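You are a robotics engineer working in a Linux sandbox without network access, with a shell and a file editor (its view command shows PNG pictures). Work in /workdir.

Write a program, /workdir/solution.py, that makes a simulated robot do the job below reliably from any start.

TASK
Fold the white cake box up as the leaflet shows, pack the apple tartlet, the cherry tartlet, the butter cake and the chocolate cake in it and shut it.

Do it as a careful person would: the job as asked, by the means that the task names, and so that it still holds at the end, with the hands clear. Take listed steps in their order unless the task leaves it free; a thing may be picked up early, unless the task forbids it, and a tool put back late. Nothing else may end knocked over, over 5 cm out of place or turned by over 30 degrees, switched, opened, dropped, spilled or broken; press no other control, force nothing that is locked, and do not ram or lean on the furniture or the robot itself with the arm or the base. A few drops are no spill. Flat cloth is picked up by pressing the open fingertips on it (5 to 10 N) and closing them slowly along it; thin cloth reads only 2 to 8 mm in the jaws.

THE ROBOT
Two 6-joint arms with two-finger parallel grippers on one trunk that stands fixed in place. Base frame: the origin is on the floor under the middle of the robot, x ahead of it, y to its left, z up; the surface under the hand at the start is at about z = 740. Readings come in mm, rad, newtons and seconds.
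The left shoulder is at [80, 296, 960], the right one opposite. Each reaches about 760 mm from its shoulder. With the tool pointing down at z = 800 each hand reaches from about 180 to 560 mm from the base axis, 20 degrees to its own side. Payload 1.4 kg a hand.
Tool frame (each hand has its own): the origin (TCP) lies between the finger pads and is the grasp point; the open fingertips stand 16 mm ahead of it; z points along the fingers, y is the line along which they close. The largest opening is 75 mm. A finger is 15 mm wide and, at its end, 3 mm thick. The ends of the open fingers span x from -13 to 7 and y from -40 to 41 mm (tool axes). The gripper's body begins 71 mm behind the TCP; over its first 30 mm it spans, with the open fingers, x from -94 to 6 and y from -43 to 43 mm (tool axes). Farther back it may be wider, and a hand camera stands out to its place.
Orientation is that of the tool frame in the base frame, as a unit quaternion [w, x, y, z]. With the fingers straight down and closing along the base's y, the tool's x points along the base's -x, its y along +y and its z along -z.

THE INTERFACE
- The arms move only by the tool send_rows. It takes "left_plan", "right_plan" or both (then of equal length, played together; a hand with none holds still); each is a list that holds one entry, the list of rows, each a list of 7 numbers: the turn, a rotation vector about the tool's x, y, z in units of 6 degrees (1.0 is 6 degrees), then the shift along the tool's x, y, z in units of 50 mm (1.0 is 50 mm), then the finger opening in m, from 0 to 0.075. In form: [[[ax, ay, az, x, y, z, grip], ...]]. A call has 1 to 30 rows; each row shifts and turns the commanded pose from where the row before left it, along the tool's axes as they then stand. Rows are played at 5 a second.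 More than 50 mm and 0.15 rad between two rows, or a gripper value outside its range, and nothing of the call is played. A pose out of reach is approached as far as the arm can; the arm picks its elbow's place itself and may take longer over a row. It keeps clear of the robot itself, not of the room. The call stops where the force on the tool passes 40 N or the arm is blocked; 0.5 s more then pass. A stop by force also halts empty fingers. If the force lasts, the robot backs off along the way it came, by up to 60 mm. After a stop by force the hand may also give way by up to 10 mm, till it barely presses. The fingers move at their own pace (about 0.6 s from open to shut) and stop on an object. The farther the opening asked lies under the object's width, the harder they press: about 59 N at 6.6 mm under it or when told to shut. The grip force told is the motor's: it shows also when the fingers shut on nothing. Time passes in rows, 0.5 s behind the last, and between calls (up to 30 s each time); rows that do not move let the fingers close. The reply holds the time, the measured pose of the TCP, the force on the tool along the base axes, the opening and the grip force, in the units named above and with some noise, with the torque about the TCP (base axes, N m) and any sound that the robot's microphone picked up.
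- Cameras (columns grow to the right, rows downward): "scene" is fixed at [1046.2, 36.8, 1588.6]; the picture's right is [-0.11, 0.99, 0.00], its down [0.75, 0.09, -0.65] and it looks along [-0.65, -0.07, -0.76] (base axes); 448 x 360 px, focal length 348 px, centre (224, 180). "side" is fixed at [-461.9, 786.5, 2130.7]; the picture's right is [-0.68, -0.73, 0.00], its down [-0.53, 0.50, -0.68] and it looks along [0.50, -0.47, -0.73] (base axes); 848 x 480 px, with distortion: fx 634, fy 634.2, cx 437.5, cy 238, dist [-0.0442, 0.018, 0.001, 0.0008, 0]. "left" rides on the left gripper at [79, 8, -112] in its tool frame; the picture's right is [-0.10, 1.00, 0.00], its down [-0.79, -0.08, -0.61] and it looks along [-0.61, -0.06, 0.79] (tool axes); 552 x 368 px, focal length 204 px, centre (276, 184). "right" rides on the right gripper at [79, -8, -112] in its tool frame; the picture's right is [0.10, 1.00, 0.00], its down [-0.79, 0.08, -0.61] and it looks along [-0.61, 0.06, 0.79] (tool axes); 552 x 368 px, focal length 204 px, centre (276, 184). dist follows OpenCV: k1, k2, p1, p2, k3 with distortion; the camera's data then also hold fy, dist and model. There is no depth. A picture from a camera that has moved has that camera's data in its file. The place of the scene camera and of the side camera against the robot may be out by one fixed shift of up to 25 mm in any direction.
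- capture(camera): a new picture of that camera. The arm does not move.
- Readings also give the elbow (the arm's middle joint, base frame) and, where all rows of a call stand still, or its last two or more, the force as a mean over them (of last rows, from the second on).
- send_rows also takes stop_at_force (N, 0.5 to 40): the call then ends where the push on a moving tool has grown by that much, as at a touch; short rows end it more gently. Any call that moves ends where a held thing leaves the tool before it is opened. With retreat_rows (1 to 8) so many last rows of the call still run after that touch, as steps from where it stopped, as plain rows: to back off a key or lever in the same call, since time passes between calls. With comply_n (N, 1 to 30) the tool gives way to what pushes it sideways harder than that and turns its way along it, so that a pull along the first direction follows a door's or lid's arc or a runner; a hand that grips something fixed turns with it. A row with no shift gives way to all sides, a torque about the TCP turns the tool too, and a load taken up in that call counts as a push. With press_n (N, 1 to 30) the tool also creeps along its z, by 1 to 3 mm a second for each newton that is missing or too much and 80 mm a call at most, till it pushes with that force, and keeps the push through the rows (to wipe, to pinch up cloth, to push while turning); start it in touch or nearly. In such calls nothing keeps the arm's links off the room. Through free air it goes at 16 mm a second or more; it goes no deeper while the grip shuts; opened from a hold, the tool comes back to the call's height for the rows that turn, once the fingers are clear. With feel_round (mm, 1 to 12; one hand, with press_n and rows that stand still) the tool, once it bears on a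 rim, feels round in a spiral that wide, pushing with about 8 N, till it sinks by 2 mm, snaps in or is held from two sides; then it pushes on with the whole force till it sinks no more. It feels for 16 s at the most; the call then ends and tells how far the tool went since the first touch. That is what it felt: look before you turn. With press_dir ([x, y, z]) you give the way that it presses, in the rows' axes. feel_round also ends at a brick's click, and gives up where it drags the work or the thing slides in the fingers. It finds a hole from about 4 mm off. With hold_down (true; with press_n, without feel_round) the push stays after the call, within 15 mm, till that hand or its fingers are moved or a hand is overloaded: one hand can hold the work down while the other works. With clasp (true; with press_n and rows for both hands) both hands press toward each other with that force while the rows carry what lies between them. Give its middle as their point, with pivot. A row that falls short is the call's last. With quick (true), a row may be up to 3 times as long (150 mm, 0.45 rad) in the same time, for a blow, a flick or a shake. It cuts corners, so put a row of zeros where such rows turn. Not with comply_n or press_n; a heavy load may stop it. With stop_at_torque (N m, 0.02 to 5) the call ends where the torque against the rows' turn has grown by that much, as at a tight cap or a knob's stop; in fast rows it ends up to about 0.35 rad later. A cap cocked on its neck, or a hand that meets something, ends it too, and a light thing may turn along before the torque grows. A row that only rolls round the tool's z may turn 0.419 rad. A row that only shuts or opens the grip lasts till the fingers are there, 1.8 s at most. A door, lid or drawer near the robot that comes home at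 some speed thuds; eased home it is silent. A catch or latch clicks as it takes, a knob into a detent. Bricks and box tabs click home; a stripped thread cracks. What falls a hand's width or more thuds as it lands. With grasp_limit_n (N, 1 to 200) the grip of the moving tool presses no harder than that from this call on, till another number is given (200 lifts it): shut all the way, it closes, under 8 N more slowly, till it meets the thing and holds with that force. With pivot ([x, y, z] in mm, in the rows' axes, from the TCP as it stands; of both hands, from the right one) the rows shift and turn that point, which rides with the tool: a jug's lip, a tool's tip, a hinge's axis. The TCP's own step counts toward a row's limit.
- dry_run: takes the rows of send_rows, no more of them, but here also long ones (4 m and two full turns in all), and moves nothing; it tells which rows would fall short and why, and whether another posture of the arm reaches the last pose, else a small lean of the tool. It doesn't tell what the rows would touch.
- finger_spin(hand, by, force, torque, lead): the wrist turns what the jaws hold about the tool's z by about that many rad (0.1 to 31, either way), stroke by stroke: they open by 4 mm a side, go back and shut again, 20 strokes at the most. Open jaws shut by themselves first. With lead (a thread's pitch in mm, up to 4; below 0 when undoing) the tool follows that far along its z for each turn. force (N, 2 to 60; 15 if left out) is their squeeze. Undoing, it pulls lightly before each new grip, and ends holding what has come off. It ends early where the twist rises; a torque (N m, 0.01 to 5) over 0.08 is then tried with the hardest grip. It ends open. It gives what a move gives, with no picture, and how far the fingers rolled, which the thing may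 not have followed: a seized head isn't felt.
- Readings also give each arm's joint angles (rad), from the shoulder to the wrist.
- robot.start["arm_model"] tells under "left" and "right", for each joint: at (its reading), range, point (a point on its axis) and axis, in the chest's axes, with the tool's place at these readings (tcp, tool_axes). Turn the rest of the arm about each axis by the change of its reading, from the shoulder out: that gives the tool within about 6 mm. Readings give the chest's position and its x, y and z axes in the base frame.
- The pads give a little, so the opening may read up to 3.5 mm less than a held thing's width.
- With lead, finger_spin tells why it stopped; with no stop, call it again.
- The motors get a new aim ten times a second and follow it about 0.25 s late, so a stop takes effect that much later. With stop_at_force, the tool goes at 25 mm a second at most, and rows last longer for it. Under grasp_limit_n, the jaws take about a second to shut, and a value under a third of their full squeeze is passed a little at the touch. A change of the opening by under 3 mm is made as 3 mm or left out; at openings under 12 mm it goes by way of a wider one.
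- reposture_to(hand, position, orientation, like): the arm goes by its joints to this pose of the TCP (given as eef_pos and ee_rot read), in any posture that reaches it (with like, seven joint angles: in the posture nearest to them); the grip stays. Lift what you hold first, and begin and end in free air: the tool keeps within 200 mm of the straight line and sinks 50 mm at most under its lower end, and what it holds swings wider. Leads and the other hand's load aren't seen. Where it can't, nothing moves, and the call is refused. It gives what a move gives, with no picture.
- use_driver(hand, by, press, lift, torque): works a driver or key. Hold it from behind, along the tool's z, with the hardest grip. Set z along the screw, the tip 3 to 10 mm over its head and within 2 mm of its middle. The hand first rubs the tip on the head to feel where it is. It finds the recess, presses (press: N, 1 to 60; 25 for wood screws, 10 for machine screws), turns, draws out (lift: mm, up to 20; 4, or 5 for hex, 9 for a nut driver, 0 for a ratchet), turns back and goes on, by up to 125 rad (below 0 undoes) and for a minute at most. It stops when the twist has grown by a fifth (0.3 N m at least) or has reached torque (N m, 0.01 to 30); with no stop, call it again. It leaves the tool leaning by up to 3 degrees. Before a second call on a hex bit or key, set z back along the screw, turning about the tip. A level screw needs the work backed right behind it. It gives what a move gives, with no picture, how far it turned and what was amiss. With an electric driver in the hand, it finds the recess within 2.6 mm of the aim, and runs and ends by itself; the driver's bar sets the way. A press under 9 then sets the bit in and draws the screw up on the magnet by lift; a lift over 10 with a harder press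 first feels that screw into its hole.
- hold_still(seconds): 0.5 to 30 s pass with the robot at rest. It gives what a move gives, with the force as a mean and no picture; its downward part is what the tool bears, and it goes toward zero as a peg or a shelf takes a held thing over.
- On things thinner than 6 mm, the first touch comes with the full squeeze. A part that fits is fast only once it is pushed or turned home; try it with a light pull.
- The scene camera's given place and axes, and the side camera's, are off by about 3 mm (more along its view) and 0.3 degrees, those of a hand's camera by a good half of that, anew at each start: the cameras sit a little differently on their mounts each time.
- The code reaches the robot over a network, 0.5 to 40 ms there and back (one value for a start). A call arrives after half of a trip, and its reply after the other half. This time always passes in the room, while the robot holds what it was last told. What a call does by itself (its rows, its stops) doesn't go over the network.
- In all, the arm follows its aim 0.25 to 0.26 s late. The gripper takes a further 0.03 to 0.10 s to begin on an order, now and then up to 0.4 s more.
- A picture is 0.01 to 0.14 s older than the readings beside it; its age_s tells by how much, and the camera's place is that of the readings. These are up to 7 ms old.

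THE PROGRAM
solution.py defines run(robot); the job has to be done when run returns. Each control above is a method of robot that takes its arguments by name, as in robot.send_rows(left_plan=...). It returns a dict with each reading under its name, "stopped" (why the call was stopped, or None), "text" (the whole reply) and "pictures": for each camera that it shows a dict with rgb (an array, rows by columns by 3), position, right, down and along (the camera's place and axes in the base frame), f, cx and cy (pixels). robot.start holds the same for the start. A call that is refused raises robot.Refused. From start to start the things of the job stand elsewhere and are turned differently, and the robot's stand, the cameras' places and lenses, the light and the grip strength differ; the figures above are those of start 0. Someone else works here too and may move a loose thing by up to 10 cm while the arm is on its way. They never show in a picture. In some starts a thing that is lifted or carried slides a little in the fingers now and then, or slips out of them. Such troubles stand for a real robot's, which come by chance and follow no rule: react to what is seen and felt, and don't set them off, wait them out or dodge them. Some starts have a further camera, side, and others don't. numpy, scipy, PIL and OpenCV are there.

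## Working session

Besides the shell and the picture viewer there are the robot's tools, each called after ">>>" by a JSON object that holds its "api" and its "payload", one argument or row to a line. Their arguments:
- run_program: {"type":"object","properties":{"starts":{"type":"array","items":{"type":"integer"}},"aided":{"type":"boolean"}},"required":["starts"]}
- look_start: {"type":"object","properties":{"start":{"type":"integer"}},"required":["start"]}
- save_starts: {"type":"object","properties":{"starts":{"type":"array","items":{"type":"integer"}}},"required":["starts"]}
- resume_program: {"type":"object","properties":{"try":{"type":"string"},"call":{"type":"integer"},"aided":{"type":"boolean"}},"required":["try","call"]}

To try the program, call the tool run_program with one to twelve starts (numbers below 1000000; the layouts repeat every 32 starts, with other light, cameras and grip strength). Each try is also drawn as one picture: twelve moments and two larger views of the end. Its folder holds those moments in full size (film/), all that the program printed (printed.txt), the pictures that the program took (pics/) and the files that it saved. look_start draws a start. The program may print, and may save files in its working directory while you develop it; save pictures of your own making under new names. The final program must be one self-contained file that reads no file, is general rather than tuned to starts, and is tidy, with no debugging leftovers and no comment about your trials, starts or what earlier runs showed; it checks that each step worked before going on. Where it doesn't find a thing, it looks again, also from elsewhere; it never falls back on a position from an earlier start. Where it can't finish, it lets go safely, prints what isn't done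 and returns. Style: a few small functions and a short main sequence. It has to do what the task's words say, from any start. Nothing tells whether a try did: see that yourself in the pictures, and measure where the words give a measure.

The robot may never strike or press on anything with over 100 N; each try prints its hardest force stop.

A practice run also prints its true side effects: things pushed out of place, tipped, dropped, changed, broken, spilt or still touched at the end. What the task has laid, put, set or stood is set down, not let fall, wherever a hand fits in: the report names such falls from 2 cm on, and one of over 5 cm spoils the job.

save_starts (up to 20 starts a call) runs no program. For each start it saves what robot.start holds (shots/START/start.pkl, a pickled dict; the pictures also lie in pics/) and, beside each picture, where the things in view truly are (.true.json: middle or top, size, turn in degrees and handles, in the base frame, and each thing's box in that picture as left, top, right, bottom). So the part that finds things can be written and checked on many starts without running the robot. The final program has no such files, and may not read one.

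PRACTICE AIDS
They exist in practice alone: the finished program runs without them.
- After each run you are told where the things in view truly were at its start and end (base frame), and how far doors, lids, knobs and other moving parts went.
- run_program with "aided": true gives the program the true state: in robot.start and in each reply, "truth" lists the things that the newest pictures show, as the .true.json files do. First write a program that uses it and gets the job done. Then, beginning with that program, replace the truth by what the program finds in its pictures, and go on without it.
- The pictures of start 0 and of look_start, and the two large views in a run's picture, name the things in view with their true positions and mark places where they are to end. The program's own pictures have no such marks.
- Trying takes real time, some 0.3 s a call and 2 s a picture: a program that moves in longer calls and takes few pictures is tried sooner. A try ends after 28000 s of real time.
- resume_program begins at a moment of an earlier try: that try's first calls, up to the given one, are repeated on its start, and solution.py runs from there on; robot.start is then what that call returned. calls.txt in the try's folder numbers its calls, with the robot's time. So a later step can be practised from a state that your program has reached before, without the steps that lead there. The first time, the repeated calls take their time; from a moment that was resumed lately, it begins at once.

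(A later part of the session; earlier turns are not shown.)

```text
truly, at the end (base frame, mm): white cake box middle [461.0, 0.0, 741.0], turned 0.0 degrees; apple tartlet middle [423.0, 32.0, 752.0], turned 20.0 degrees; cherry tartlet middle [423.0, -30.0, 752.0], turned 111.0 degrees; butter cake middle [496.0, 33.0, 752.0], turned -9.0 degrees; chocolate cake middle [493.0, -30.0, 752.0], turned 99.0 degrees; tartlet board middle [359.0, 334.0, 744.0], turned 1.0 degrees; cake board middle [337.0, -328.0, 744.0], turned -86.0 degrees; white cake box left back ear middle [401.0, 72.0, 765.0], turned to 89.4 degrees (shut 90.0, open 0.0); white cake box left front ear middle [403.0, -70.0, 765.0], turned to 89.6 degrees (shut 90.0, open 0.0); white cake box back wall middle [461.0, 76.0, 765.0], turned to 87.4 degrees (shut 90.0, open 0.0); white cake box wall top middle [460.0, -71.0, 789.0], turned to 89.2 degrees (shut 90.0, open 0.0); white cake box front wall middle [460.0, -74.0, 765.0], turned to 89.4 degrees (shut 90.0, open 0.0); white cake box inner wall middle [460.0, -67.0, 765.0], turned to 91.3 degrees (shut 90.0, open 0.0); white cake box lid flap middle [460.0, -63.0, 767.0], turned to 84.5 degrees (shut 90.0, open 0.0); white cake box left lid wing middle [379.0, 5.0, 769.0], turned to 90.2 degrees (shut 90.0, open 0.0); white cake box right back ear middle [521.0, 71.0, 765.0], turned to 89.4 degrees (shut 90.0, open 0.0)
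truly, parts that move: white cake box right front ear turns from 90 (shut) to 0 (open) degrees: -0 at the start, -68.1 to 149.6 on the way, 89.6 at the end; white cake box right side turns from 90 (shut) to 0 (open) degrees: 0 at the start, 0 to 157.7 on the way, 90.1 at the end; white cake box right back ear turns from 90 (shut) to 0 (open) degrees: 0 at the start, -68.1 to 156.5 on the way, 89.4 at the end; white cake box front wall turns from 90 (shut) to 0 (open) degrees: -0 at the start, -0.8 to 91 on the way, 89.4 at the end; white cake box left front ear turns from 90 (shut) to 0 (open) degrees: -0 at the start, -9.8 to 155.1 on the way, 89.6 at the end; white cake box wall top turns from 90 (shut) to 0 (open) degrees: -0 at the start, -0.2 to 98.4 on the way, 89.2 at the end; white cake box inner wall turns from 90 (shut) to 0 (open) degrees: 0 at the start, 0 to 108.4 on the way, 91.3 at the end; white cake box left side turns from 90 (shut) to 0 (open) degrees: 0 at the start, 0 to 139.2 on the way, 89.4 at the end

start 4183: the program ran to its end; ended at 1564 s after 628 calls; force stops 0; side effects: none; picture: runs/106_start4183/film.png
truly, at the start (base frame, mm): white cake box middle [490.0, 160.0, 741.0], turned -43.0 degrees; apple tartlet middle [432.0, 404.0, 757.0], turned -39.0 degrees; white cake box inside top [491.0, 162.0, 743.0], turned -43.0 degrees; cherry tartlet middle [486.0, 471.0, 757.0], turned 1.0 degrees; butter cake middle [512.0, -252.0, 757.0], turned -158.0 degrees; chocolate cake middle [439.0, -298.0, 757.0], turned -118.0 degrees; white cake box left front ear middle [341.0, 163.0, 741.0], turned to -0.0 degrees (shut 90.0, open 0.0); white cake box left side middle [409.0, 236.0, 741.0], turned to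 0.0 degrees (shut 90.0, open 0.0); white cake box front wall middle [423.0, 89.0, 741.0], turned to -0.0 degrees (shut 90.0, open 0.0); white cake box wall top middle [404.0, 70.0, 741.0], turned to -0.0 degrees (shut 90.0, open 0.0); white cake box left back ear middle [476.0, 307.0, 741.0], turned to 0.0 degrees (shut 90.0, open 0.0); white cake box inner wall middle [386.0, 50.0, 741.0], turned to 0.0 degrees (shut 90.0, open 0.0); cake board middle [476.0, -275.0, 744.0], turned 122.0 degrees; white cake box back wall middle [556.0, 232.0, 741.0], turned to -0.0 degrees (shut 90.0, open 0.0); tartlet board middle [459.0, 438.0, 744.0], turned -39.0 degrees; white cake box left lid wing middle [549.0, 370.0, 741.0], turned to 0.0 degrees (shut 90.0, open 0.0)
truly, at the end (base frame, mm): white cake box middle [278.0, -354.0, 742.0], turned -2.0 degrees; apple tartlet middle [432.0, 404.0, 757.0], turned -39.0 degrees; white cake box inside top [278.0, -352.0, 743.0], turned -2.0 degrees; cherry tartlet middle [486.0, 471.0, 757.0], turned 1.0 degrees; butter cake middle [512.0, -252.0, 757.0], turned -158.0 degrees; chocolate cake middle [439.0, -298.0, 757.0], turned -118.0 degrees; white cake box inner wall middle [275.0, -442.0, 799.0], turned to 69.7 degrees (shut 90.0, open 0.0); white cake box wall top middle [274.0, -459.0, 782.0], turned to 19.4 degrees (shut 90.0, open 0.0); white cake box left front ear middle [215.0, -424.0, 769.0], turned to 88.5 degrees (shut 90.0, open 0.0); white cake box front wall middle [275.0, -443.0, 760.0], turned to 51.4 degrees (shut 90.0, open 0.0); white cake box right front ear middle [336.0, -428.0, 768.0], turned to 87.8 degrees (shut 90.0, open 0.0); white cake box left side middle [188.0, -351.0, 765.0], turned to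 82.2 degrees (shut 90.0, open 0.0); white cake box right side middle [367.0, -357.0, 765.0], turned to 83.4 degrees (shut 90.0, open 0.0); white cake box left back ear middle [216.0, -282.0, 768.0], turned to 90.2 degrees (shut 90.0, open 0.0); white cake box right back ear middle [343.0, -285.0, 768.0], turned to 88.4 degrees (shut 90.0, open 0.0); white cake box back wall middle [281.0, -256.0, 742.0], turned to 0.3 degrees (shut 90.0, open 0.0)
truly, parts that move: white cake box left front ear turns from 90 (shut) to 0 (open) degrees: -0 at the start, -9.7 to 155.4 on the way, 88.5 at the end; white cake box left side turns from 90 (shut) to 0 (open) degrees: 0 at the start, 0 to 139.2 on the way, 82.2 at the end; white cake box front wall turns from 90 (shut) to 0 (open) degrees: -0 at the start, -3.9 to 93.1 on the way, 51.4 at the end; white cake box wall top turns from 90 (shut) to 0 (open) degrees: -0 at the start, -23.6 to 98.2 on the way, 19.4 at the end; white cake box left back ear turns from 90 (shut) to 0 (open) degrees: 0 at the start, -9.7 to 155.1 on the way, 90.2 at the end; white cake box inner wall turns from 90 (shut) to 0 (open) degrees: 0 at the start, 0 to 126.5 on the way, 69.7 at the end; white cake box back wall turns from 90 (shut) to 0 (open) degrees: -0 at the start, -1.2 to 12 on the way, 0.3 at the end; white cake box left lid wing turns from 90 (shut) to 0 (open) degrees: 0 at the start, 0 to 1.4 on the way, 1.1 at the end
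Letting go and looking again: the inner wall does not go down
Letting go and looking again: the inner wall does not go down
Letting go and looking again: the inner wall does not go down
Letting go and looking again: the inner wall does not go down
Letting go and looking again: the inner wall does not go down
Letting go and looking again: the inner wall does not go down
Letting go and looking again: the box is not to be seen
Letting go and looking again: the box is not to be seen
Not done: close front (tabs)
Not done: pry (right wing)
Not done: pry (left wing)
Not done: bend (right wing)
Not done: bend (left wing)
Not done: fold flap (flap)
Not done: pack (cakes)
Not done: shut (lid)

start 4282: the program ran to its end; ended at 1283 s after 520 calls; force stops 0; side effects: none; picture: runs/106_start4282/film.png
truly, at the start (base frame, mm): white cake box middle [358.0, 48.0, 741.0], turned 161.0 degrees; apple tartlet middle [350.0, 440.0, 757.0], turned -156.0 degrees; white cake box inside top [358.0, 47.0, 743.0], turned 161.0 degrees; cherry tartlet middle [386.0, 361.0, 757.0], turned -116.0 degrees; butter cake middle [530.0, -313.0, 757.0], turned -178.0 degrees; chocolate cake middle [446.0, -332.0, 757.0], turned -138.0 degrees; white cake box lid middle [297.0, -132.0, 741.0], turned to 0.0 degrees (shut 90.0, open 0.0); white cake box back wall middle [327.0, -44.0, 741.0], turned to -0.0 degrees (shut 90.0, open 0.0); white cake box right front ear middle [286.0, 178.0, 741.0], turned to -0.0 degrees (shut 90.0, open 0.0); white cake box wall top middle [398.0, 167.0, 741.0], turned to -0.0 degrees (shut 90.0, open 0.0); white cake box inner wall middle [407.0, 192.0, 741.0], turned to 0.0 degrees (shut 90.0, open 0.0); white cake box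 front wall middle [390.0, 141.0, 741.0], turned to -0.0 degrees (shut 90.0, open 0.0); white cake box left lid wing middle [391.0, -167.0, 741.0], turned to 0.0 degrees (shut 90.0, open 0.0); white cake box left back ear middle [431.0, -79.0, 741.0], turned to 0.0 degrees (shut 90.0, open 0.0); white cake box right lid wing middle [202.0, -103.0, 741.0], turned to 0.0 degrees (shut 90.0, open 0.0); white cake box lid flap middle [269.0, -215.0, 741.0], turned to 0.0 degrees (shut 90.0, open 0.0)
truly, at the end (base frame, mm): white cake box middle [454.0, 3.0, 741.0], turned 0.0 degrees; apple tartlet middle [422.0, 33.0, 752.0], turned 106.0 degrees; white cake box inside top [454.0, 5.0, 743.0], turned 0.0 degrees; butter cake middle [490.0, 34.0, 752.0], turned -127.0 degrees; chocolate cake middle [489.0, -28.0, 752.0], turned -71.0 degrees; tartlet board middle [368.0, 401.0, 744.0], turned -156.0 degrees; cake board middle [488.0, -323.0, 744.0], turned 102.0 degrees; white cake box left front ear middle [397.0, -68.0, 765.0], turned to 89.6 degrees (shut 90.0, open 0.0); white cake box left back ear middle [393.0, 74.0, 765.0], turned to 89.4 degrees (shut 90.0, open 0.0); white cake box wall top middle [454.0, -68.0, 789.0], turned to 89.4 degrees (shut 90.0, open 0.0); white cake box front wall middle [454.0, -71.0, 765.0], turned to 89.4 degrees (shut 90.0, open 0.0); white cake box back wall middle [454.0, 78.0, 765.0], turned to 87.5 degrees (shut 90.0, open 0.0); white cake box inner wall middle [454.0, -64.0, 765.0], turned to 90.6 degrees (shut 90.0, open 0.0); white cake box lid flap middle [454.0, -60.0, 767.0], turned to 85.3 degrees (shut 90.0, open 0.0); white cake box right front ear middle [511.0, -68.0, 765.0], turned to 89.6 degrees (shut 90.0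, open 0.0); white cake box left lid wing middle [372.0, 7.0, 769.0], turned to 89.3 degrees (shut 90.0, open 0.0)
truly, parts that move: white cake box lid turns from 90 (shut) to 0 (open) degrees: 0 at the start, -0.2 to 93.4 on the way, 93.4 at the end; white cake box back wall turns from 90 (shut) to 0 (open) degrees: -0 at the start, -2.6 to 90.5 on the way, 87.5 at the end; white cake box right front ear turns from 90 (shut) to 0 (open) degrees: -0 at the start, -20.7 to 156.3 on the way, 89.6 at the end; white cake box wall top turns from 90 (shut) to 0 (open) degrees: -0 at the start, -0.2 to 97.9 on the way, 89.4 at the end; white cake box inner wall turns from 90 (shut) to 0 (open) degrees: 0 at the start, 0 to 109.9 on the way, 90.6 at the end; white cake box front wall turns from 90 (shut) to 0 (open) degrees: -0 at the start, -2.2 to 90.8 on the way, 89.4 at the end; white cake box left lid wing turns from 90 (shut) to 0 (open) degrees: 0 at the start, 0 to 156.9 on the way, 89.3 at the end; white cake box left back ear turns from 90 (shut) to 0 (open) degrees: 0 at the start, -31.3 to 149.6 on the way, 89.4 at the end

start 4381: the program ran to its end; ended at 1472 s after 580 calls; force stops 0; side effects: none; picture: runs/106_start4381/film.png
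truly, at the start (base frame, mm): white cake box middle [465.0, -44.0, 741.0], turned -114.0 degrees; apple tartlet middle [402.0, 185.0, 757.0], turned 83.0 degrees; white cake box inside top [467.0, -44.0, 743.0], turned -114.0 degrees; cherry tartlet middle [317.0, 195.0, 757.0], turned 123.0 degrees; butter cake middle [330.0, -405.0, 757.0], turned 11.0 degrees; chocolate cake middle [410.0, -374.0, 757.0], turned 51.0 degrees; white cake box inner wall middle [327.0, 18.0, 741.0], turned to 0.0 degrees (shut 90.0, open 0.0); white cake box wall top middle [351.0, 7.0, 741.0], turned to -0.0 degrees (shut 90.0, open 0.0); white cake box front wall middle [376.0, -4.0, 741.0], turned to -0.0 degrees (shut 90.0, open 0.0); white cake box left front ear middle [419.0, 98.0, 741.0], turned to -0.0 degrees (shut 90.0, open 0.0); white cake box right side middle [420.0, -144.0, 741.0], turned to 0.0 degrees (shut 90.0, open 0.0); white cake box right front ear middle [329.0, -103.0, 741.0], turned to -0.0 degrees (shut 90.0, open 0.0); tartlet board middle [360.0, 190.0, 744.0], turned 83.0 degrees; white cake box right back ear middle [509.0, -184.0, 741.0], turned to 0.0 degrees (shut 90.0, open 0.0); cake board middle [370.0, -390.0, 744.0], turned -69.0 degrees; white cake box left side middle [510.0, 57.0, 741.0], turned to 0.0 degrees (shut 90.0, open 0.0)
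truly, at the end (base frame, mm): white cake box middle [452.0, 12.0, 741.0], turned -179.0 degrees; white cake box inside top [452.0, 10.0, 743.0], turned -179.0 degrees; cherry tartlet middle [415.0, 38.0, 752.0], turned 62.0 degrees; butter cake middle [486.0, 49.0, 752.0], turned 38.0 degrees; chocolate cake middle [416.0, -20.0, 752.0], turned -12.0 degrees; cake board middle [370.0, -390.0, 744.0], turned -69.0 degrees; tartlet board middle [360.0, 190.0, 744.0], turned 83.0 degrees; white cake box right front ear middle [393.0, 81.0, 765.0], turned to 89.6 degrees (shut 90.0, open 0.0); white cake box wall top middle [450.0, 83.0, 789.0], turned to 87.8 degrees (shut 90.0, open 0.0); white cake box back wall middle [454.0, -63.0, 765.0], turned to 87.4 degrees (shut 90.0, open 0.0); white cake box front wall middle [450.0, 86.0, 765.0], turned to 89.4 degrees (shut 90.0, open 0.0); white cake box inner wall middle [450.0, 79.0, 766.0], turned to 91.4 degrees (shut 90.0, open 0.0); white cake box lid flap middle [450.0, 74.0, 767.0], turned to 86.0 degrees (shut 90.0, open 0.0); white cake box right lid wing middle [371.0, 5.0, 769.0], turned to 94.1 degrees (shut 90.0, open 0.0); white cake box left back ear middle [514.0, -58.0, 765.0], turned to 89.4 degrees (shut 90.0, open 0.0); white cake box left front ear middle [508.0, 84.0, 765.0], turned to 89.6 degrees (shut 90.0, open 0.0)
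truly, parts that move: white cake box inner wall turns from 90 (shut) to 0 (open) degrees: 0 at the start, 0 to 109.2 on the way, 91.4 at the end; white cake box wall top turns from 90 (shut) to 0 (open) degrees: -0 at the start, -0.2 to 97.7 on the way, 87.8 at the end; white cake box front wall turns from 90 (shut) to 0 (open) degrees: -0 at the start, -1.9 to 92.8 on the way, 89.4 at the end; white cake box left front ear turns from 90 (shut) to 0 (open) degrees: -0 at the start, -48.3 to 154.2 on the way, 89.6 at the end; white cake box right side turns from 90 (shut) to 0 (open) degrees: 0 at the start, 0 to 143 on the way, 90.3 at the end; white cake box right front ear turns from 90 (shut) to 0 (open) degrees: -0 at the start, -19 to 155.8 on the way, 89.6 at the end; white cake box right back ear turns from 90 (shut) to 0 (open) degrees: 0 at the start, -18.9 to 155.9 on the way, 89.4 at the end; white cake box left side turns from 90 (shut) to 0 (open) degrees: 0 at the start, 0 to 152 on the way, 89.5 at the end
```

```bash
cd /workdir; ls runs/106_start3853 runs/106_start3853/film; ls runs/106_start3853/pics | wc -l; head -5 runs/106_start3853/calls.txt; cat src/e_rig.py
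```

```text
runs/106_start3853:
calls.txt
film
film.png
pics
printed.txt
solution.py

runs/106_start3853/film:
00_0s.png
01_47s.png
02_75s.png
03_117s.png
04_158s.png
05_226s.png
06_292s.png
07_409s.png
08_513s.png
09_723s.png
10_856s.png
11_961s.png
188
1 5.2 s send_rows
2 9.3 s send_rows
3 15.8 s send_rows
4 17.0 s send_rows
5 17.0 s capture
NO_PUSH = np.zeros(3)
TOP = block(np.eye(4), (100, -2000, 600), (2000, 2000, TABLE))
AMPLE = 20.0
LIGHT, FULL = 3, 200  # Limits of the grip.
NEAR, FAR = (12, 8, 5, 3, 3), (24, 16, 10, 6, 4, 3)


def placed(view):
    """A view from a hand's camera, set where that truly was by all that is known of the arm now."""
    view.arm.errors[25:] = 0
    view.pose = nudge(view.arm.true(view.q) @ view.mount, view.arm.errors[19:25])
    return view


class Rig:
    """Both arms, what is known of the box and of the things round it, and moves that keep clear of them."""

    def __init__(self, robot):
        self.robot = robot
        self.arms = [Arm(robot.start, name) for name in SIGN]
        self.place, self.angles, self.doubt = np.array([420.0, 0, 0]), {}, {}
        self.eyes = {arm: self.view(arm, robot.start) for arm in self.arms}
        self.table, self.tall, self.low = None, [], []
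        self.cover = np.diag(np.r_[99, 99, 30, Arm.SPREAD, Arm.SPREAD] ** 2)
        self.holder, self.clicks, self.tries, self.lost = None, 0, 0, True
        self.random = np.random.default_rng(0)

    @property
    def box(self):
        return on_table(*self.place)

    def other(self, arm):
        return self.arms[arm is self.arms[0]]

    def inland(self, point):
        """How far a point is in from the table's edge."""
        return cv2.pointPolygonTest(self.table, point[:2], True)

    def scene(self, without=(), box=None, **angles):
        """The box's panels as blocks, with some creases at other angles."""
        blocks = panel_blocks(self.box if box is None else box, {**self.angles, **angles})
        return blocks, blocks[[name not in without for name in BRICK_NAMES]]

    def margin(self, arm, q, width, scene, others=NO_LOAD, T=None):
        """How freely the arm stands at q, in mm; below 0 it cannot stand there."""
        fingers, hand, links, hull = arm.balls(q, width, T)
        things = [*STAND, *self.tall, *self.low]
        own = np.linalg.norm(hand[..., None, :3] - links[..., None, 4:, :3], axis=-1) - hand[..., 3:] - links[..., None, 4:, 3]
        return np.min([2.5 * arm.slack(q), room(hull[..., len(JAWS):, :], [TOP, *things, *scene[0]]) - 5, room(fingers, things) - 3,
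                       4 * room(fingers, scene[1]), 4 * ((fingers[..., 2] - fingers[..., 3]).min(-1) - TABLE + 7),
                       own.min((-1, -2)) + 10, room(hull, STAND) - 10, apart(hull, others) - 15], 0)

    def body(self, arm, q=None):
        """The balls of an arm, both where it stands and where it is sent, or else at q."""
        return arm.balls(np.array([arm.aim, arm.beyond] if q is None else q), 0)[3].reshape(-1, 4)

    def swept(self, option):
        """The balls of an option's arm at all its stations: where they are, and where they are sent to make their push."""
        arm, _, stations = option[:3]
        qs = arm.joints(np.array([station[0] for station in stations]))
        sent = [q + arm.give(q, station[3]) if station[3:] else q for q, station in zip(qs, stations)]
        return self.body(arm, np.array([qs, sent])).reshape(2, -1, 4)

    def ranked(self, options, others=NO_LOAD, least=0):
        """Those options (arm, cost, [(pose, opening, scene, perhaps a push)], details) that have the least margin asked,
        with their scores, the best first. After a failure the scores are partly drawn by lot, so that another way gets its turn."""
        options, groups = list(options), collections.defaultdict(list)
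        margins = np.full(len(options), AMPLE)
        for k, (arm, _, stations, *_) in enumerate(options):
            for T, width, scene, *push in stations[-1:] + stations[:-1]:
                groups[arm, width, id(scene)].append((k, T, push[0] if push else NO_PUSH, scene))
        for (arm, width, _), group in groups.items():
            if alive := [member[:3] for member in group if margins[member[0]] >= least]:
                ks, T, pushes = map(np.array, zip(*alive))
                q = arm.joints(T)
                margin = 2.5 * arm.slack(q)
                if (within := margin >= least).any():
                    margin[within] = self.margin(arm, q[within], width, group[0][3], others, T[within])
                if (within := (margin >= least) & pushes.any(1)).any():
                    sent = arm.balls(q[within] + arm.give(q[within], pushes[within]), 0)[3]
                    margin[within] = np.minimum(margin[within], 3 * (room(sent, STAND) - 14))
                np.minimum.at(margins, ks, margin)
        scored = [(margin - option[1] - 4 * self.tries * self.random.random(), option)
                  for margin, option in zip(margins, options) if margin >= least]
        return sorted(scored, key=lambda pair: -pair[0])

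    def hear(self, reply):
        self.clicks += str(reply.get('heard')).count('click')
        for arm in self.arms:
            arm.hear(reply)

    def wait(self, seconds):
        self.hear(self.robot.hold_still(seconds=seconds))

    def play(self, plans, **options):
        """Run each arm in plans through its steps (joint angles, opening, push); tell whether all were played."""
        while all(plans.values()):
            sent, rows = {arm: [(arm.sent, arm.aim)] for arm in plans}, {arm: [] for arm in plans}
            for arm, steps in plans.items():
                for step in steps[:30]:
                    rows[arm].append(arm.row(*step))
                    sent[arm].append((arm.sent, arm.aim))
            try:
                self.reply = self.robot.send_rows(**{arm.name + '_plan': [rows[arm]] for arm in plans}, **options)
            except self.robot.Refused as refusal:
                for arm in plans:
                    arm.sent, arm.aim = sent[arm][0]
                raise Trouble('a move was refused') from refusal
            self.hear(self.reply)
            notes = ' '.join(str(self.reply[key]) for key in self.reply if 'out of reach' in key)
            short = re.search(r'row (\d+).*short by ([\d.]+) mm', notes)
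            done = 30
            if self.reply['stopped']:
                log('STOP', self.reply['stopped'])
                for arm in plans:
                    arm.rebase()
                slid = re.search(r'row (\d+).*left the tool', self.reply['stopped'])
                if slid and len(arm.load):
                    arm.load = NO_LOAD
                    return False
                if not slid:
                    return False
                done = int(slid[1]) - 1
            elif short:
                log('SHORT', short[0])
                for arm in plans:
                    (before, arm.aim), (after, _) = sent[arm][int(short[1]) - 1:][:2]
                    step = gap(before, after)
                    arm.sent = nudge(before, step * max(0, 1 - float(short[2]) / (np.linalg.norm(step[:3]) + 0.1)))
                return False
            plans = {arm: steps[done:] for arm, steps in plans.items()}
        return True

    def together(self, moves, **options):
        """Move each arm in moves through its (poses, openings, pushes)."""
        plans = {arm: list(zip(arm.joints(np.array(poses)), np.broadcast_to(arm.grip if grip is None else grip, len(poses)),
                               np.broadcast_to(push, (len(poses), 3))))
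                 for arm, (poses, grip, push) in moves.items()}
        if not self.play(plans, **options):
            raise Trouble('an arm was stopped')

    def move(self, arm, poses, grip=None, push=NO_PUSH, **options):
        self.together({arm: (poses, grip, push)}, **options)

    def go(self, arm, T, grip=None, push=NO_PUSH, step=15.0, **options):
        self.move(arm, line(arm.true(arm.aim), T, step), grip, push, **options)

    def route(self, arm, goal, width):
        """Joint angles along a free way to the goal: straight if possible, else by way of higher places."""
        scene, others, ends = self.scene(), self.body(self.other(arm)), np.array([arm.aim, goal])
        places, leeway = arm.true(ends)[:, :3, 3], np.minimum(self.margin(arm, ends, width, scene, others), 15) - 2

        def leg(a, b):
            n = int(max(np.abs(b - a).max() / 0.12, np.abs(b - a)[:5].sum() / 0.16, np.abs(b - a)[:3].sum() / 0.075)) + 1
            return np.r_[np.linspace(a, b, n + 1)[1:], [b]]

        def via(q, reach):
            T = pose(self.random.normal([-0.2 * reach, 0, reach], reach / 3)) @ arm.true(q)
            return arm.joints(nudge(T, np.r_[0, 0, 0, self.random.normal(0, reach / 8, 3)]))

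        for attempt in range(300):
            a, b = (via(q, self.random.uniform(40, 90 + attempt % 150 * 3)) for q in ends)
            stops = np.array([arm.aim, *([], [b], [a], [a, b])[min(attempt, 3)], goal])
            if arm.slack(stops[1:-1]).min(initial=9) > 3:
                qs = np.vstack([leg(*pair) for pair in zip(stops, stops[1:])])
                wanted = np.minimum((leeway + 0.2 * cdist(arm.true(qs)[:, :3, 3], places)).min(1), 2.5 * arm.slack(qs) - 0.1)
                if np.all(self.margin(arm, qs, width, scene, others) >= np.minimum(wanted, 35 if attempt < 150 else 10)):
                    return qs
        raise Trouble(f'no free way for the {arm.name} arm')

    def travel(self, arm, T, grip=None):
        grip = arm.grip if grip is None else grip
        way = self.route(arm, arm.joints(T), max(grip, len(arm.load) and arm.width))
        if not self.play({arm: [(q, grip, NO_PUSH) for q in way]}, grasp_limit_n=LIGHT if len(arm.load) else FULL):
            raise Trouble(f'the {arm.name} arm was stopped on its way')
        if arm.settle():
            log('RESYNC', arm.name, np.degrees(arm.q - arm.aim))
            self.play({arm: [(arm.aim, grip, NO_PUSH)] * 2})

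    def park(self, arm):
        """Take an arm out of the way: once the table is charted, as far to its side as there is room."""
        homes = np.array([tool_at([270, -y * SIGN[arm.name], TABLE + 190], DOWN) for y in (300, 350, 400)[:1 if self.table is None else 3]])
        home = homes[np.argmax(np.minimum(self.margin(arm, arm.joints(homes), 75, self.scene()), AMPLE) + np.arange(len(homes)))]
        if np.abs(arm.joints(home) - arm.aim).max() > 0.05:
            self.travel(arm, home)

    def make_room(self, arm):
        """Park an arm; if the other is in its way, that one first."""
        try:
            self.park(arm)
        except Trouble:
            self.park(self.other(arm))
            self.park(arm)

    def clear(self):
        for arm in self.arms:
            self.make_room(arm)

    def view(self, arm, reply):
        view = View(reply['pictures'][arm.name], arm.white); self.last = view
        view.arm, view.q, view.mount, arm.white = arm, arm.q, inv(arm.read) @ view.pose, view.white
        view.pic = reply['pictures'][arm.name]
        return placed(view)

    def snap(self, arm):
        reply = self.robot.capture(camera=arm.name)
        self.truth = reply.get('truth')
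        return self.view(arm, reply)

    def expect(self, angles, doubt):
        """Take creases to stand at these angles, give or take so many degrees."""
        self.angles = {**self.angles, **angles}
        self.doubt.update(dict.fromkeys(angles, doubt))

    def match(self, view, place, drift, reaches):
        """Fit the box to a view, and learn from that where the box, its panels and the arm are. Tells whether it fitted."""
        arm, n, cover = view.arm, len(Arm.SPREAD), self.cover.copy()
        own = np.arange(n) + 3 + n * self.arms.index(arm)
        cover[own[25:]] = cover[:, own[25:]] = 0
        cover[own[25:], own[25:]] = Arm.SPREAD[25:] ** 2
        cover[:3, :3] += np.diag(np.square([drift[0], drift[0], drift[1]]))
        camera = lambda x: inv(on_table(*x[:3])) @ nudge(arm.true(x=x[own]) @ view.mount, x[own[19:25]])
        x = np.r_[place, self.arms[0].errors, self.arms[1].errors]
        C, J = camera(x), np.zeros((6, len(x)))
        for i in (0, 1, 2, *own):
            J[:, i] = gap(C, camera(x + 0.01 * (np.arange(len(x)) == i))) / 0.01
        S = J @ cover @ J.T
        fit = view.fit(C, S, self.angles, self.doubt, reaches)
        record(self, view, C, S, self.doubt, fit)
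        if not fit or view.belies(nudge(C, fit[0]), fit[2]):
            return False
        shift, spread, self.angles, self.doubt = fit
        K = cover @ J.T @ np.linalg.inv(S)
        x += K @ shift
        x += K @ gap(camera(x), nudge(C, shift))
        self.cover = cover - K @ (S - spread) @ K.T
        self.place, self.arms[0].errors, self.arms[1].errors = x[:3], x[3:3 + n], x[3 + n:]
        view.pose = self.box @ camera(x)
        return True

    def look(self, arm, drift=(0.5, 0.2)):
        """Check the box from where the hand is. It may have moved by about so many mm and degrees."""
        view = self.snap(arm)
        if not self.match(view, self.place, drift, NEAR) and view.belies(inv(self.box) @ view.pose, self.angles) and self.tries < 4:
            raise Trouble('the box is not as expected')

    def search(self, arm, loose, earlier, expected=None):
        """Find the box wherever it is in the hand's picture, and, with the earlier views, how its loose panels stand.
        A new place has to explain the pictures better than the known one."""
        view, angles, known, least = self.snap(arm), self.angles, self.table is not None, -np.inf
        self.doubt.update({name: min(8, 3 * self.doubt[name]) if earlier else 8 for name in loose})
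        for place in itertools.chain([self.place] * known, view.search(self.place, angles, 170 if known else 400)):
            self.angles, worth = likeliest([*earlier, view], on_table(*place), expected or angles, loose)
            least, drift = (worth, (5, 2)) if place is self.place else (least, (60, 15))
            if worth >= least and self.match(view, place, drift, FAR):
                return view
        self.angles = angles
```

View /workdir/runs/106_start3853/film.png

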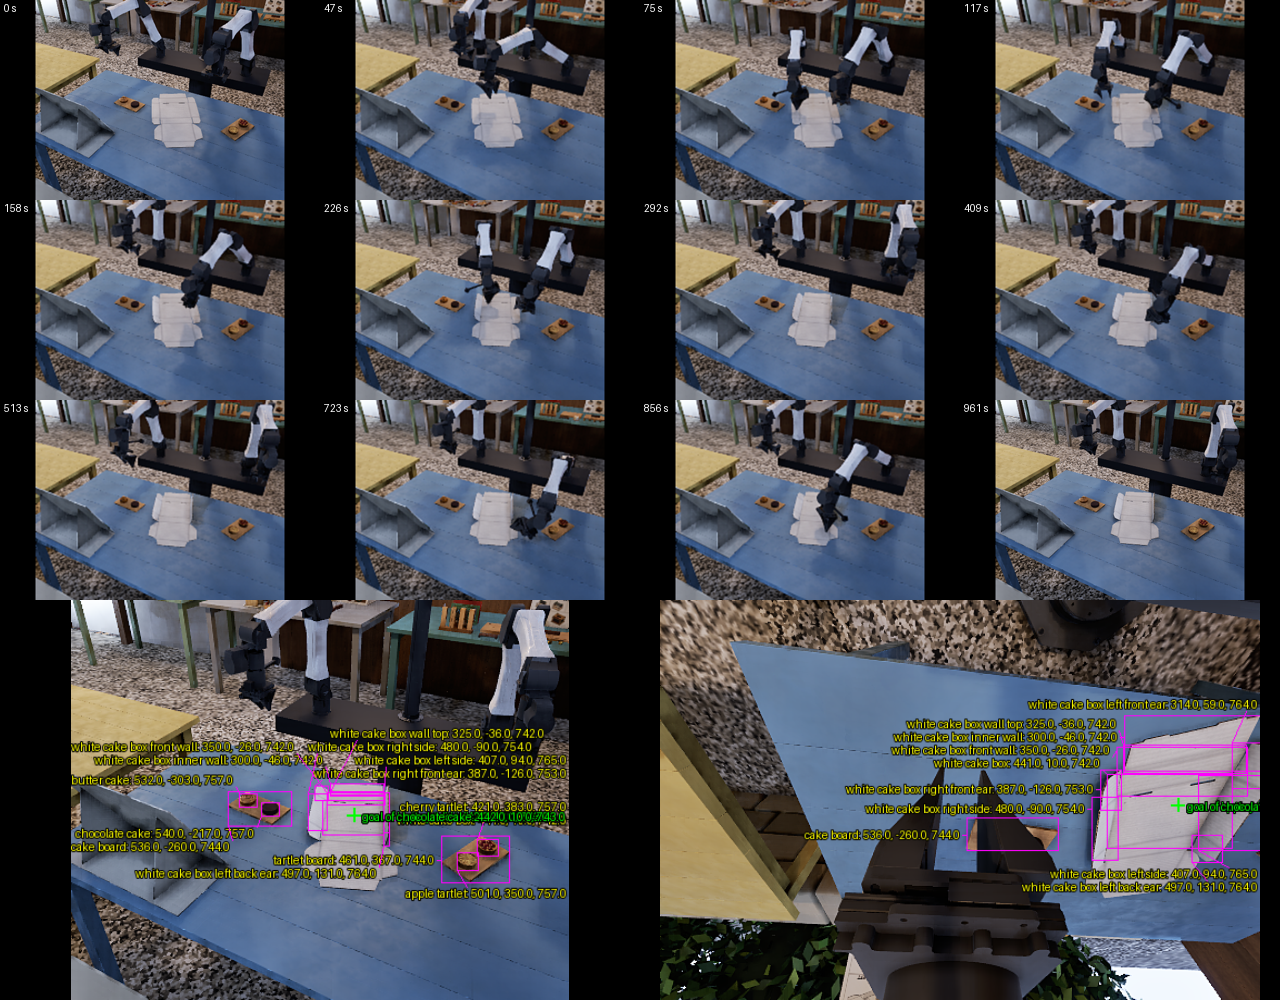

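View /workdir/runs/106_start4183/film.png

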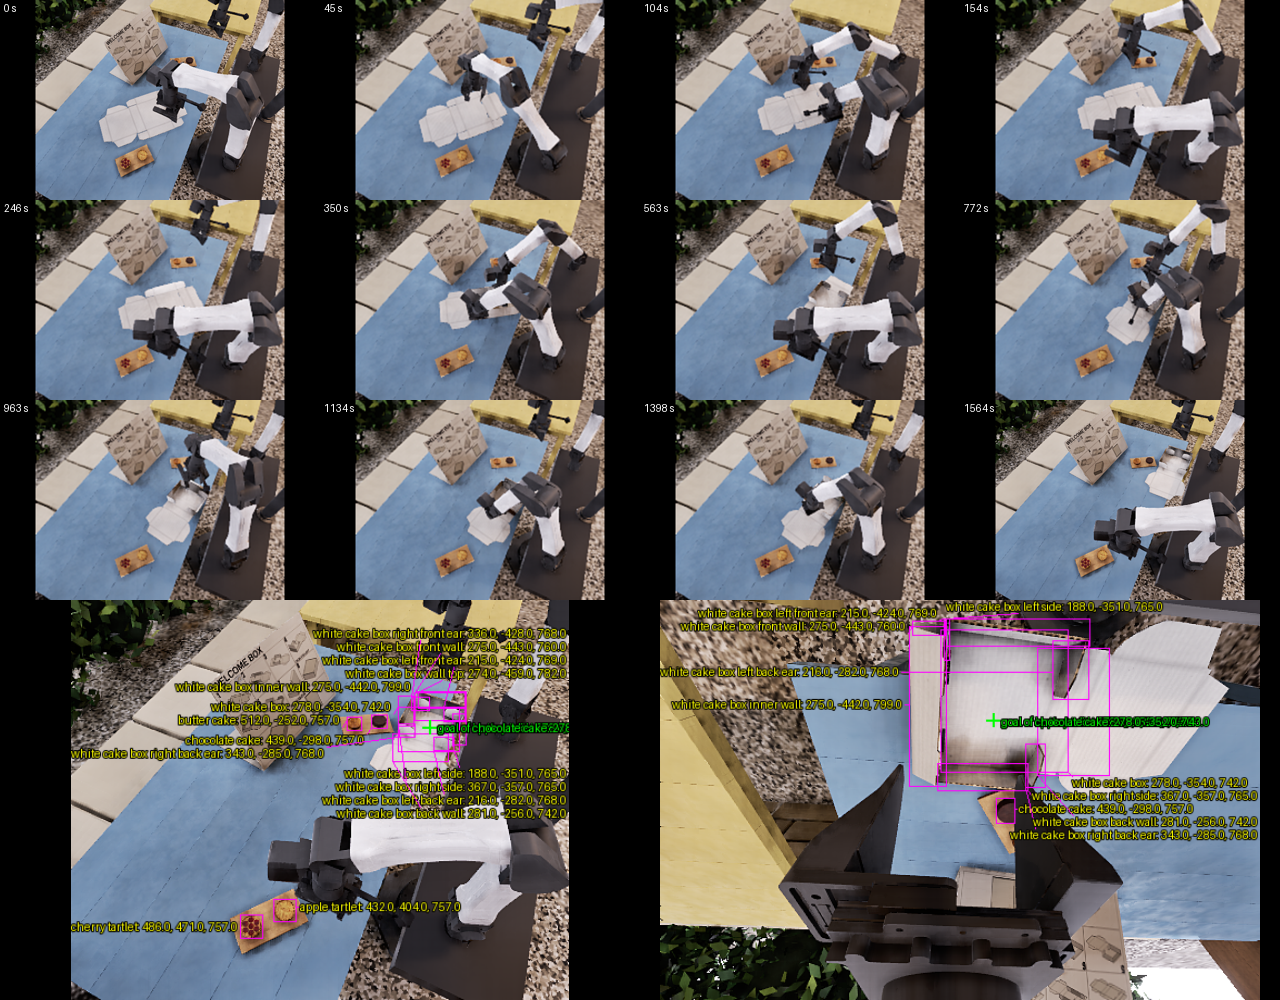

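```bash
cd /workdir && cat src/f_find.py; sed -n 95,198p src/d_vis.py
```

```text
def viewing(rig, arm, target, distance, yaw):
    """Ways to look at a point from that far, with the hand turned by about yaw from the way to its base."""
    sight, scene = turn(Y, -14) @ Z, rig.scene()
    for lean, more, extra in itertools.product(range(0, 51, 10), (0, -20, 20), (0, 50, 100)):
        R = arm.leaning(target, lean, yaw + more)
        yield arm, lean / 5 + abs(more) / 10 + extra / 20, [(tool_at(target, R, HAND[0, :3] + (distance + extra) * sight), 75, scene)]


def face(rig, arm, target, distance, yaw=0):
    """Turn a hand's camera on a point of the table, if there is a way."""
    best = rig.ranked(viewing(rig, arm, np.r_[target[:2], TABLE], distance, yaw), rig.body(rig.other(arm)))
    if best:
        rig.travel(arm, best[0][1][2][0][0], 75)
    return bool(best)


def sight(rig, arm, loose, earlier):
    """A view of the whole box. If the box is not found, the hand looks from other places."""
    for shift, yaw in (((0, 0), 0), ((0, 0), 40), ((0, 160), -20), ((0, -160), 20), ((120, 0), -40)):
        view = face(rig, arm, rig.place[:2] + shift, 320, yaw) and rig.search(arm, loose, earlier)
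        if view:
            return view
    raise Trouble('the box is not to be seen')


def inspect(rig, *loose):
    """Measure panels from where they stand out best against the table, till the first of them is known well.
    A surprise takes a second view."""
    middle, options, views = apply(rig.box, [0, np.mean([np.mean(PANELS[name][3], 0)[1] for name in loose]) / 2, 0]), [], []
    for arm, x, y in itertools.product(rig.arms, (-90, 0, 90), (-90, 0, 90)):
        eye = rig.eyes[arm]
        for _, (_, _, ((T, *_),)) in rig.ranked(viewing(rig, arm, middle + (x, y, 0), 220, 0), least=5)[:1]:
            options.append((eye.telling(rig.box, rig.angles, loose, T @ eye.mount), arm, T))
    expected, sure = rig.angles, False
    for _ in range(3 if options else 0):
        _, arm, T = max(options, key=lambda option: option[0])
        log('  inspect', arm.name, max(o[0] for o in options))
        rig.make_room(rig.other(arm))
        rig.travel(arm, T, 75)
        if view := rig.search(arm, loose, views, expected):
            views, sure = [*views, view], sure or rig.doubt[loose[0]] < 2.5
        if sure and (views[1:] or abs(rig.angles[loose[0]] - expected[loose[0]]) < 13):
            break
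        options = [option for option in options if np.linalg.norm((option[2] - T)[:, 3]) > 110] or options
    if not sure:
        raise Trouble(f'the {loose[0]} is not to be seen')


def cells(points):
    return (points[:, :2] - GRID[0, 0, :2]) / CELL


def outlines(mask):
    """The outlines, on the table, of a mask over the grid."""
    rings = cv2.findContours(np.uint8(mask), cv2.RETR_EXTERNAL, cv2.CHAIN_APPROX_SIMPLE)[0]
    return [np.float32(CELL * ring[:, 0] + GRID[0, 0, :2]) for ring in rings]


def walls(ring):
    """Upright blocks along those sides of an outline that are within reach."""
    corners, middle = cv2.approxPolyDP(ring, 12, True)[:, 0], dots([(350, y, TABLE) for y in (-150, 0, 150)])
    for a, b in zip(corners, np.roll(corners, -1, 0)):
        wall = block(on_table(*a, np.degrees(np.arctan2(*(b - a)[::-1]))), (0, -5, 0), (np.linalg.norm(b - a), 5, 300))
        if room(middle, wall) < 450:
            yield wall


def chart(rig, views):
    """Map the table and what stands on it: that is wherever no view shows the table, but for the box.
    Small warm-coloured things are low boards with cakes; large ones are taken to be tall. What is hidden now stays on the map."""
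    bare = sum(view.at(grown(grown(view.table, -1), 1)) for view in views) > 0.5
    bare |= grown(draw(bare.shape, [[cells(rings[0])] for rings in faces(rig.box, rig.angles)]), 2)
    new = rig.table is None
    if new:
        rig.table = cv2.convexHull(max(outlines(grown(bare, -4)), key=cv2.contourArea))[:, 0]
    taken, warm = draw(bare.shape, [[cells(rig.table)]]) & ~bare, sum(view.at(view.warm) for view in views) > 0.5
    before, rig.low = rig.low, []
    for ring in outlines(grown(grown(taken, -4), 4)):
        centre, size, yaw = cv2.minAreaRect(ring)
        if np.prod(size) < 5e4 and rig.inland(centre) > 30 and warm[draw(bare.shape, [[cells(ring)]]) > 0].mean() > 0.2:
            rig.low.append(block(on_table(*centre, yaw), np.r_[size, 0] / -2 - (3, 3, 0), np.r_[size, 56] / 2 + (3, 3, 0)))
        elif new and np.prod(size) > 2e4:
            rig.tall += walls(ring)
    hidden = dots(GRID[grown(taken, -2)] + 14 * Z)[:, None]
    hidden = hidden[room(hidden, rig.low) > 0]
    rig.low += [low for low in before if np.sum(room(hidden, low) < 0) * CELL ** 2 > 1.5 * low[0, 4] * low[1, 4]]


def survey(rig, loose=()):
    """Find the box and chart the table. The first time, more views also teach how the arms differ from their readings."""
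    rig.clear()
    views, loose = [], () if rig.table is None else loose
    for arm in rig.arms:
        views.append(sight(rig, arm, loose, views))
        beside = (470, -320 * SIGN[arm.name])
        for target, distance, yaw in [(rig.place, 220, 55), (rig.place, 220, -55)] * (rig.table is None) + [(beside, 340, 0)]:
            if face(rig, arm, target, distance, yaw):
                views.append(rig.snap(arm))
                rig.match(views[-1], rig.place, (0.5, 0.2), FAR if rig.table is None else NEAR)
        rig.park(arm)
        views.append(rig.snap(arm))
    chart(rig, [placed(view) for view in views])
    rig.lost = False
    note_views(rig, views)


def spot_cakes(rig):
    """Look into the box and at the low things, if need be from more sides.
    Returns the cakes' tops: those on the left first, and there the lighter."""
    found, places = [], [np.r_[rig.place[:2], TABLE + 21]] + [np.r_[-b[:, 3] @ b[:, :2], TABLE + 26] for b in rig.low]
    elsewhere = [np.array([x, y, TABLE + 26]) for y in (330, -330) for x in (350, 550)]
    for yaw, more in ((0, []), (60, elsewhere), (-60, [])):
        for place in places + more:
            arm = rig.arms[int(place[1] > 0)]
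            rig.make_room(rig.other(arm))
            if face(rig, arm, place, 250, yaw):
                found += rig.snap(arm).cakes(place); note_cake(rig, rig.last, place)
        cakes = []
        for sure, green, top in sorted(found, key=lambda cake: -cake[0]):
            if sure > 0.43 and all(np.linalg.norm(top - other) > 42 for *_, other in cakes):
                cakes.append((top[1] < rig.place[1], -green, top))
        log('cakes seen', *[(round(float(f[0]), 2), f[2][:2].round()) for f in found])
        if len(cakes) >= 4:
            return [top for *_, top in sorted(cakes[:4], key=lambda cake: cake[:2])]
        places += [top for *_, top in cakes if cdist([top], places).min() > 70]
    raise Trouble('not all four cakes are to be seen')


        evidence, eye, found = self.at(self.evidence), self.pose[:3, 3], []
        cast = lambda P: (eye + (P - eye) * (eye[2] - TABLE) / np.maximum(eye[2] - P[:, 2:], 20))[:, :2]
        for yaw in range(-180, 180, 4):
            panels = faces(on_table(*place[:2], yaw), state)[1::3]
            shape = draw((201, 201), [[(cast(ring) - place[:2]) / CELL + 100 for ring in rings] for rings in panels]) > 0
            inner, outer = shape & ~grown(shape, -6), grown(shape, 4) & ~shape
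            fit = over(evidence, sum(k * part / (1 + part.sum()) for k, part in ((1, shape), (1, inner), (-2, outer))))
            fit -= 9 * (np.linalg.norm(GRID[..., :2] - place[:2], axis=-1) > within)
            found.append((fit.max(), *GRID.reshape(-1, 3)[fit.argmax(), :2], yaw))
        peaks = [f for k, f in enumerate(found) if f[0] >= max(found[(k + d) % len(found)][0] for d in range(-5, 6))]
        yield from (np.array(f[1:]) for f in sorted(peaks, reverse=True)[:2])

    def cakes(self, around):
        """The warm-coloured cylinders of a cake's size whose tops are near a point and at its height:
        how sure they are, how much green they have, and their places."""
        steps = np.arange(-100, 101) * 1.5
        grid, near = around + np.stack(np.meshgrid(steps, steps, [0]), -1)[:, :, 0], steps[80:121] + 1j * steps[80:121, None]
        ring, disc = np.exp(2j * np.angle(near) - (np.abs(near) - 24.5) ** 2 / 4), np.abs(near) < 21

        def edged(depth, arc):
            light = np.log(self.at(self.rgb, grid - depth * Z) + 12)
            slope = (cv2.Sobel(light, -1, 1, 0) + 1j * cv2.Sobel(light, -1, 0, 1)) ** 2
            edge = slope.sum(2) / (np.abs(slope).sum(2) + 0.3)
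            return sum(over(part(edge), part(arc) / np.abs(arc).sum()) for part in (np.real, np.imag))

        foot = ring * (np.real(near * complex(*(self.pose[:2, 3] - around[:2])).conjugate()) >= 0)
        fit, rgb = 0.68 * edged(0, ring) + 0.32 * edged(CAKE_HEIGHT, foot), self.at(self.rgb, grid)
        warm, green = (over(layer, disc / disc.sum()) for layer in (rgb[..., 0] > 1.2 * rgb[..., 2], rgb[..., 1]))
        peaks = (fit > 0.36) & (warm > 0.6) & (fit == cv2.dilate(fit, np.ones((25, 25))))
        return list(zip(fit[peaks], green[peaks], grid[peaks]))

    def outline(self, camera, state):
        """The points of the panels' rims that lie on the box's silhouette: panel, places in it, outward directions in the picture."""
        mask, found = 255 * self.silhouette(np.eye(4), state, camera), []
        for (name, T), face in itertools.product(panel_poses(np.eye(4), state).items(), (SKIN * Z, -SKIN * Z)):
            (P, along), C = RIMS[name], inv(T) @ camera
            uv, ahead, inward, behind = (self.pixels(P + face + d, C) for d in (0, along, np.cross(Z, along), -2 * face))
            out = (ahead - uv)[:, ::-1] * (1, -1) / (np.linalg.norm(ahead - uv, axis=1)[:, None] + 1e-9)
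            out *= np.sign(np.sum(out * (uv - inward), 1))[:, None]
            ok = (apply(inv(C), P)[:, 2] > 30) & np.all((uv > 4) & (uv + 5 < self.shape[::-1]), 1) & (np.sum(out * (uv - behind), 1) >= 0)
            ok &= sample(mask, (uv + 2.2 * out)[None])[0] < 60
            if ok.any():
                found.append((name, P[ok] + face, out[ok]))
        return found

    def edges(self, uv, out, reach):
        """How far out from each point the best step from card to table lies, and whether there is one."""
        steps = np.arange(-reach - 3, reach + 3.01, 0.5)
        rgb = sample(self.rgb, uv[:, None] + out[:, None] * steps[:, None])
        inner, outer, slope = rgb[:, :-12], rgb[:, 12:], rgb[:, 5:-7, 0] - rgb[:, 7:-5, 0]
        ok = (blueness(outer) - blueness(inner) > 0.15) & (inner[..., 0] > np.maximum(1.15 * outer[..., 0], 60))
        ok &= (outer[..., 2] > 0.25 * inner[..., 2]) & (inner[..., 2] > 0.75 * inner[..., 0])
        score = ok * slope * (1 - 0.5 * (steps[6:-6] / reach) ** 2)
        i, k = np.arange(len(uv)), np.clip(score.argmax(1), 1, score.shape[1] - 2)
        a, b, c = (slope[i, k + d] for d in (-1, 0, 1))
        return steps[6 + k] + np.clip(0.25 * (a - c) / np.minimum(a - 2 * b + c, -1e-3), -0.5, 0.5), score[i, k] > 6

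    def fit(self, camera, cover, state, free, reaches):
        """Lay the model's outline on the picture's. Given are the camera's pose in the box's frame with its covariance, and
        the spreads of the angles to be measured. Returns the camera's nudge, its covariance, the new state and spreads, or None."""
        prior = np.diag(np.r_[np.zeros(6), 1 / np.square(list(free.values()))])
        prior[:6, :6] = np.linalg.inv(cover)
        guess = lambda x: (nudge(camera, x), {**state, **{name: state.get(name, 0) + by for name, by in zip(free, x[6:])}})

        def where(x):
            C, angles = guess(x)
            poses = panel_poses(inv(C), angles)
            return self.pixels(np.vstack([apply(poses[name], P) for name, P, _ in points]), np.eye(4))

        x = np.zeros(len(prior))
        for reach in reaches:
            points = self.outline(*guess(x))
            if not points:
                return None
            out, uv, dx = np.vstack([p[2] for p in points]), where(x), 0 * x
            off, seen = self.edges(uv, out, reach)
            J = np.stack([np.sum((where(x + 0.05 * e) - uv) * out, 1) / 0.05 for e in np.eye(len(x))], 1)
            for k in range(8):
                weight = 0.5 * seen / (1 + ((off - J @ dx) / max(0.6, reach / (2 + k))) ** 2)
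                H = (J.T * weight) @ J + prior
                dx = np.linalg.solve(H, (J.T * weight) @ off - prior @ x)
            x = x + dx
        good = np.sum(seen & (np.abs(off - J @ dx) < 1.2))
        self.stats = good, seen.sum(), len(seen)
        if good >= max(30, 0.7 * seen.sum(), 0.15 * len(seen)):
            cover = np.linalg.inv(H)
            return x[:6], cover[:6, :6], guess(x)[1], dict(zip(free, np.sqrt(np.diag(cover)[6:]).clip(1.2)))


def likeliest(views, box, state, loose):
    """The state with the loose panels at the angles that explain the pictures best, and how well.
    Panels that hang together are varied together. The ears of a loose side do not fold themselves, and they stand alike."""
    unfolded = [name for name in loose[1:] if 'ear' in name and state.get(name, 0) < 20]
    twins = [name for name in unfolded if PANELS[name][0] == loose[0]]
    best, spans = state, {name: (-40 * ('ear' in name), 11 if name in unfolded else 111) for name in loose}

    def worth(guess):
        odd = sum(abs(guess.get(name, 0) - state.get(name, 0)) for name in loose) + 2 * np.ptp([guess.get(name, 0) for name in twins] or 0)
        return sum(view.evidence[view.silhouette(box, guess) > 0].sum() - 3 * odd for view in views)

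    for names, step in [(pair, 10) for pair in zip(loose, loose[1:])] + [([name], 3) for name in loose]:
        choices = itertools.product(*(range(*spans[name], step) for name in names))
        best = max([best] + [{**best, **dict(zip(names, angles))} for angles in choices], key=worth)
    return best, worth(best)
```

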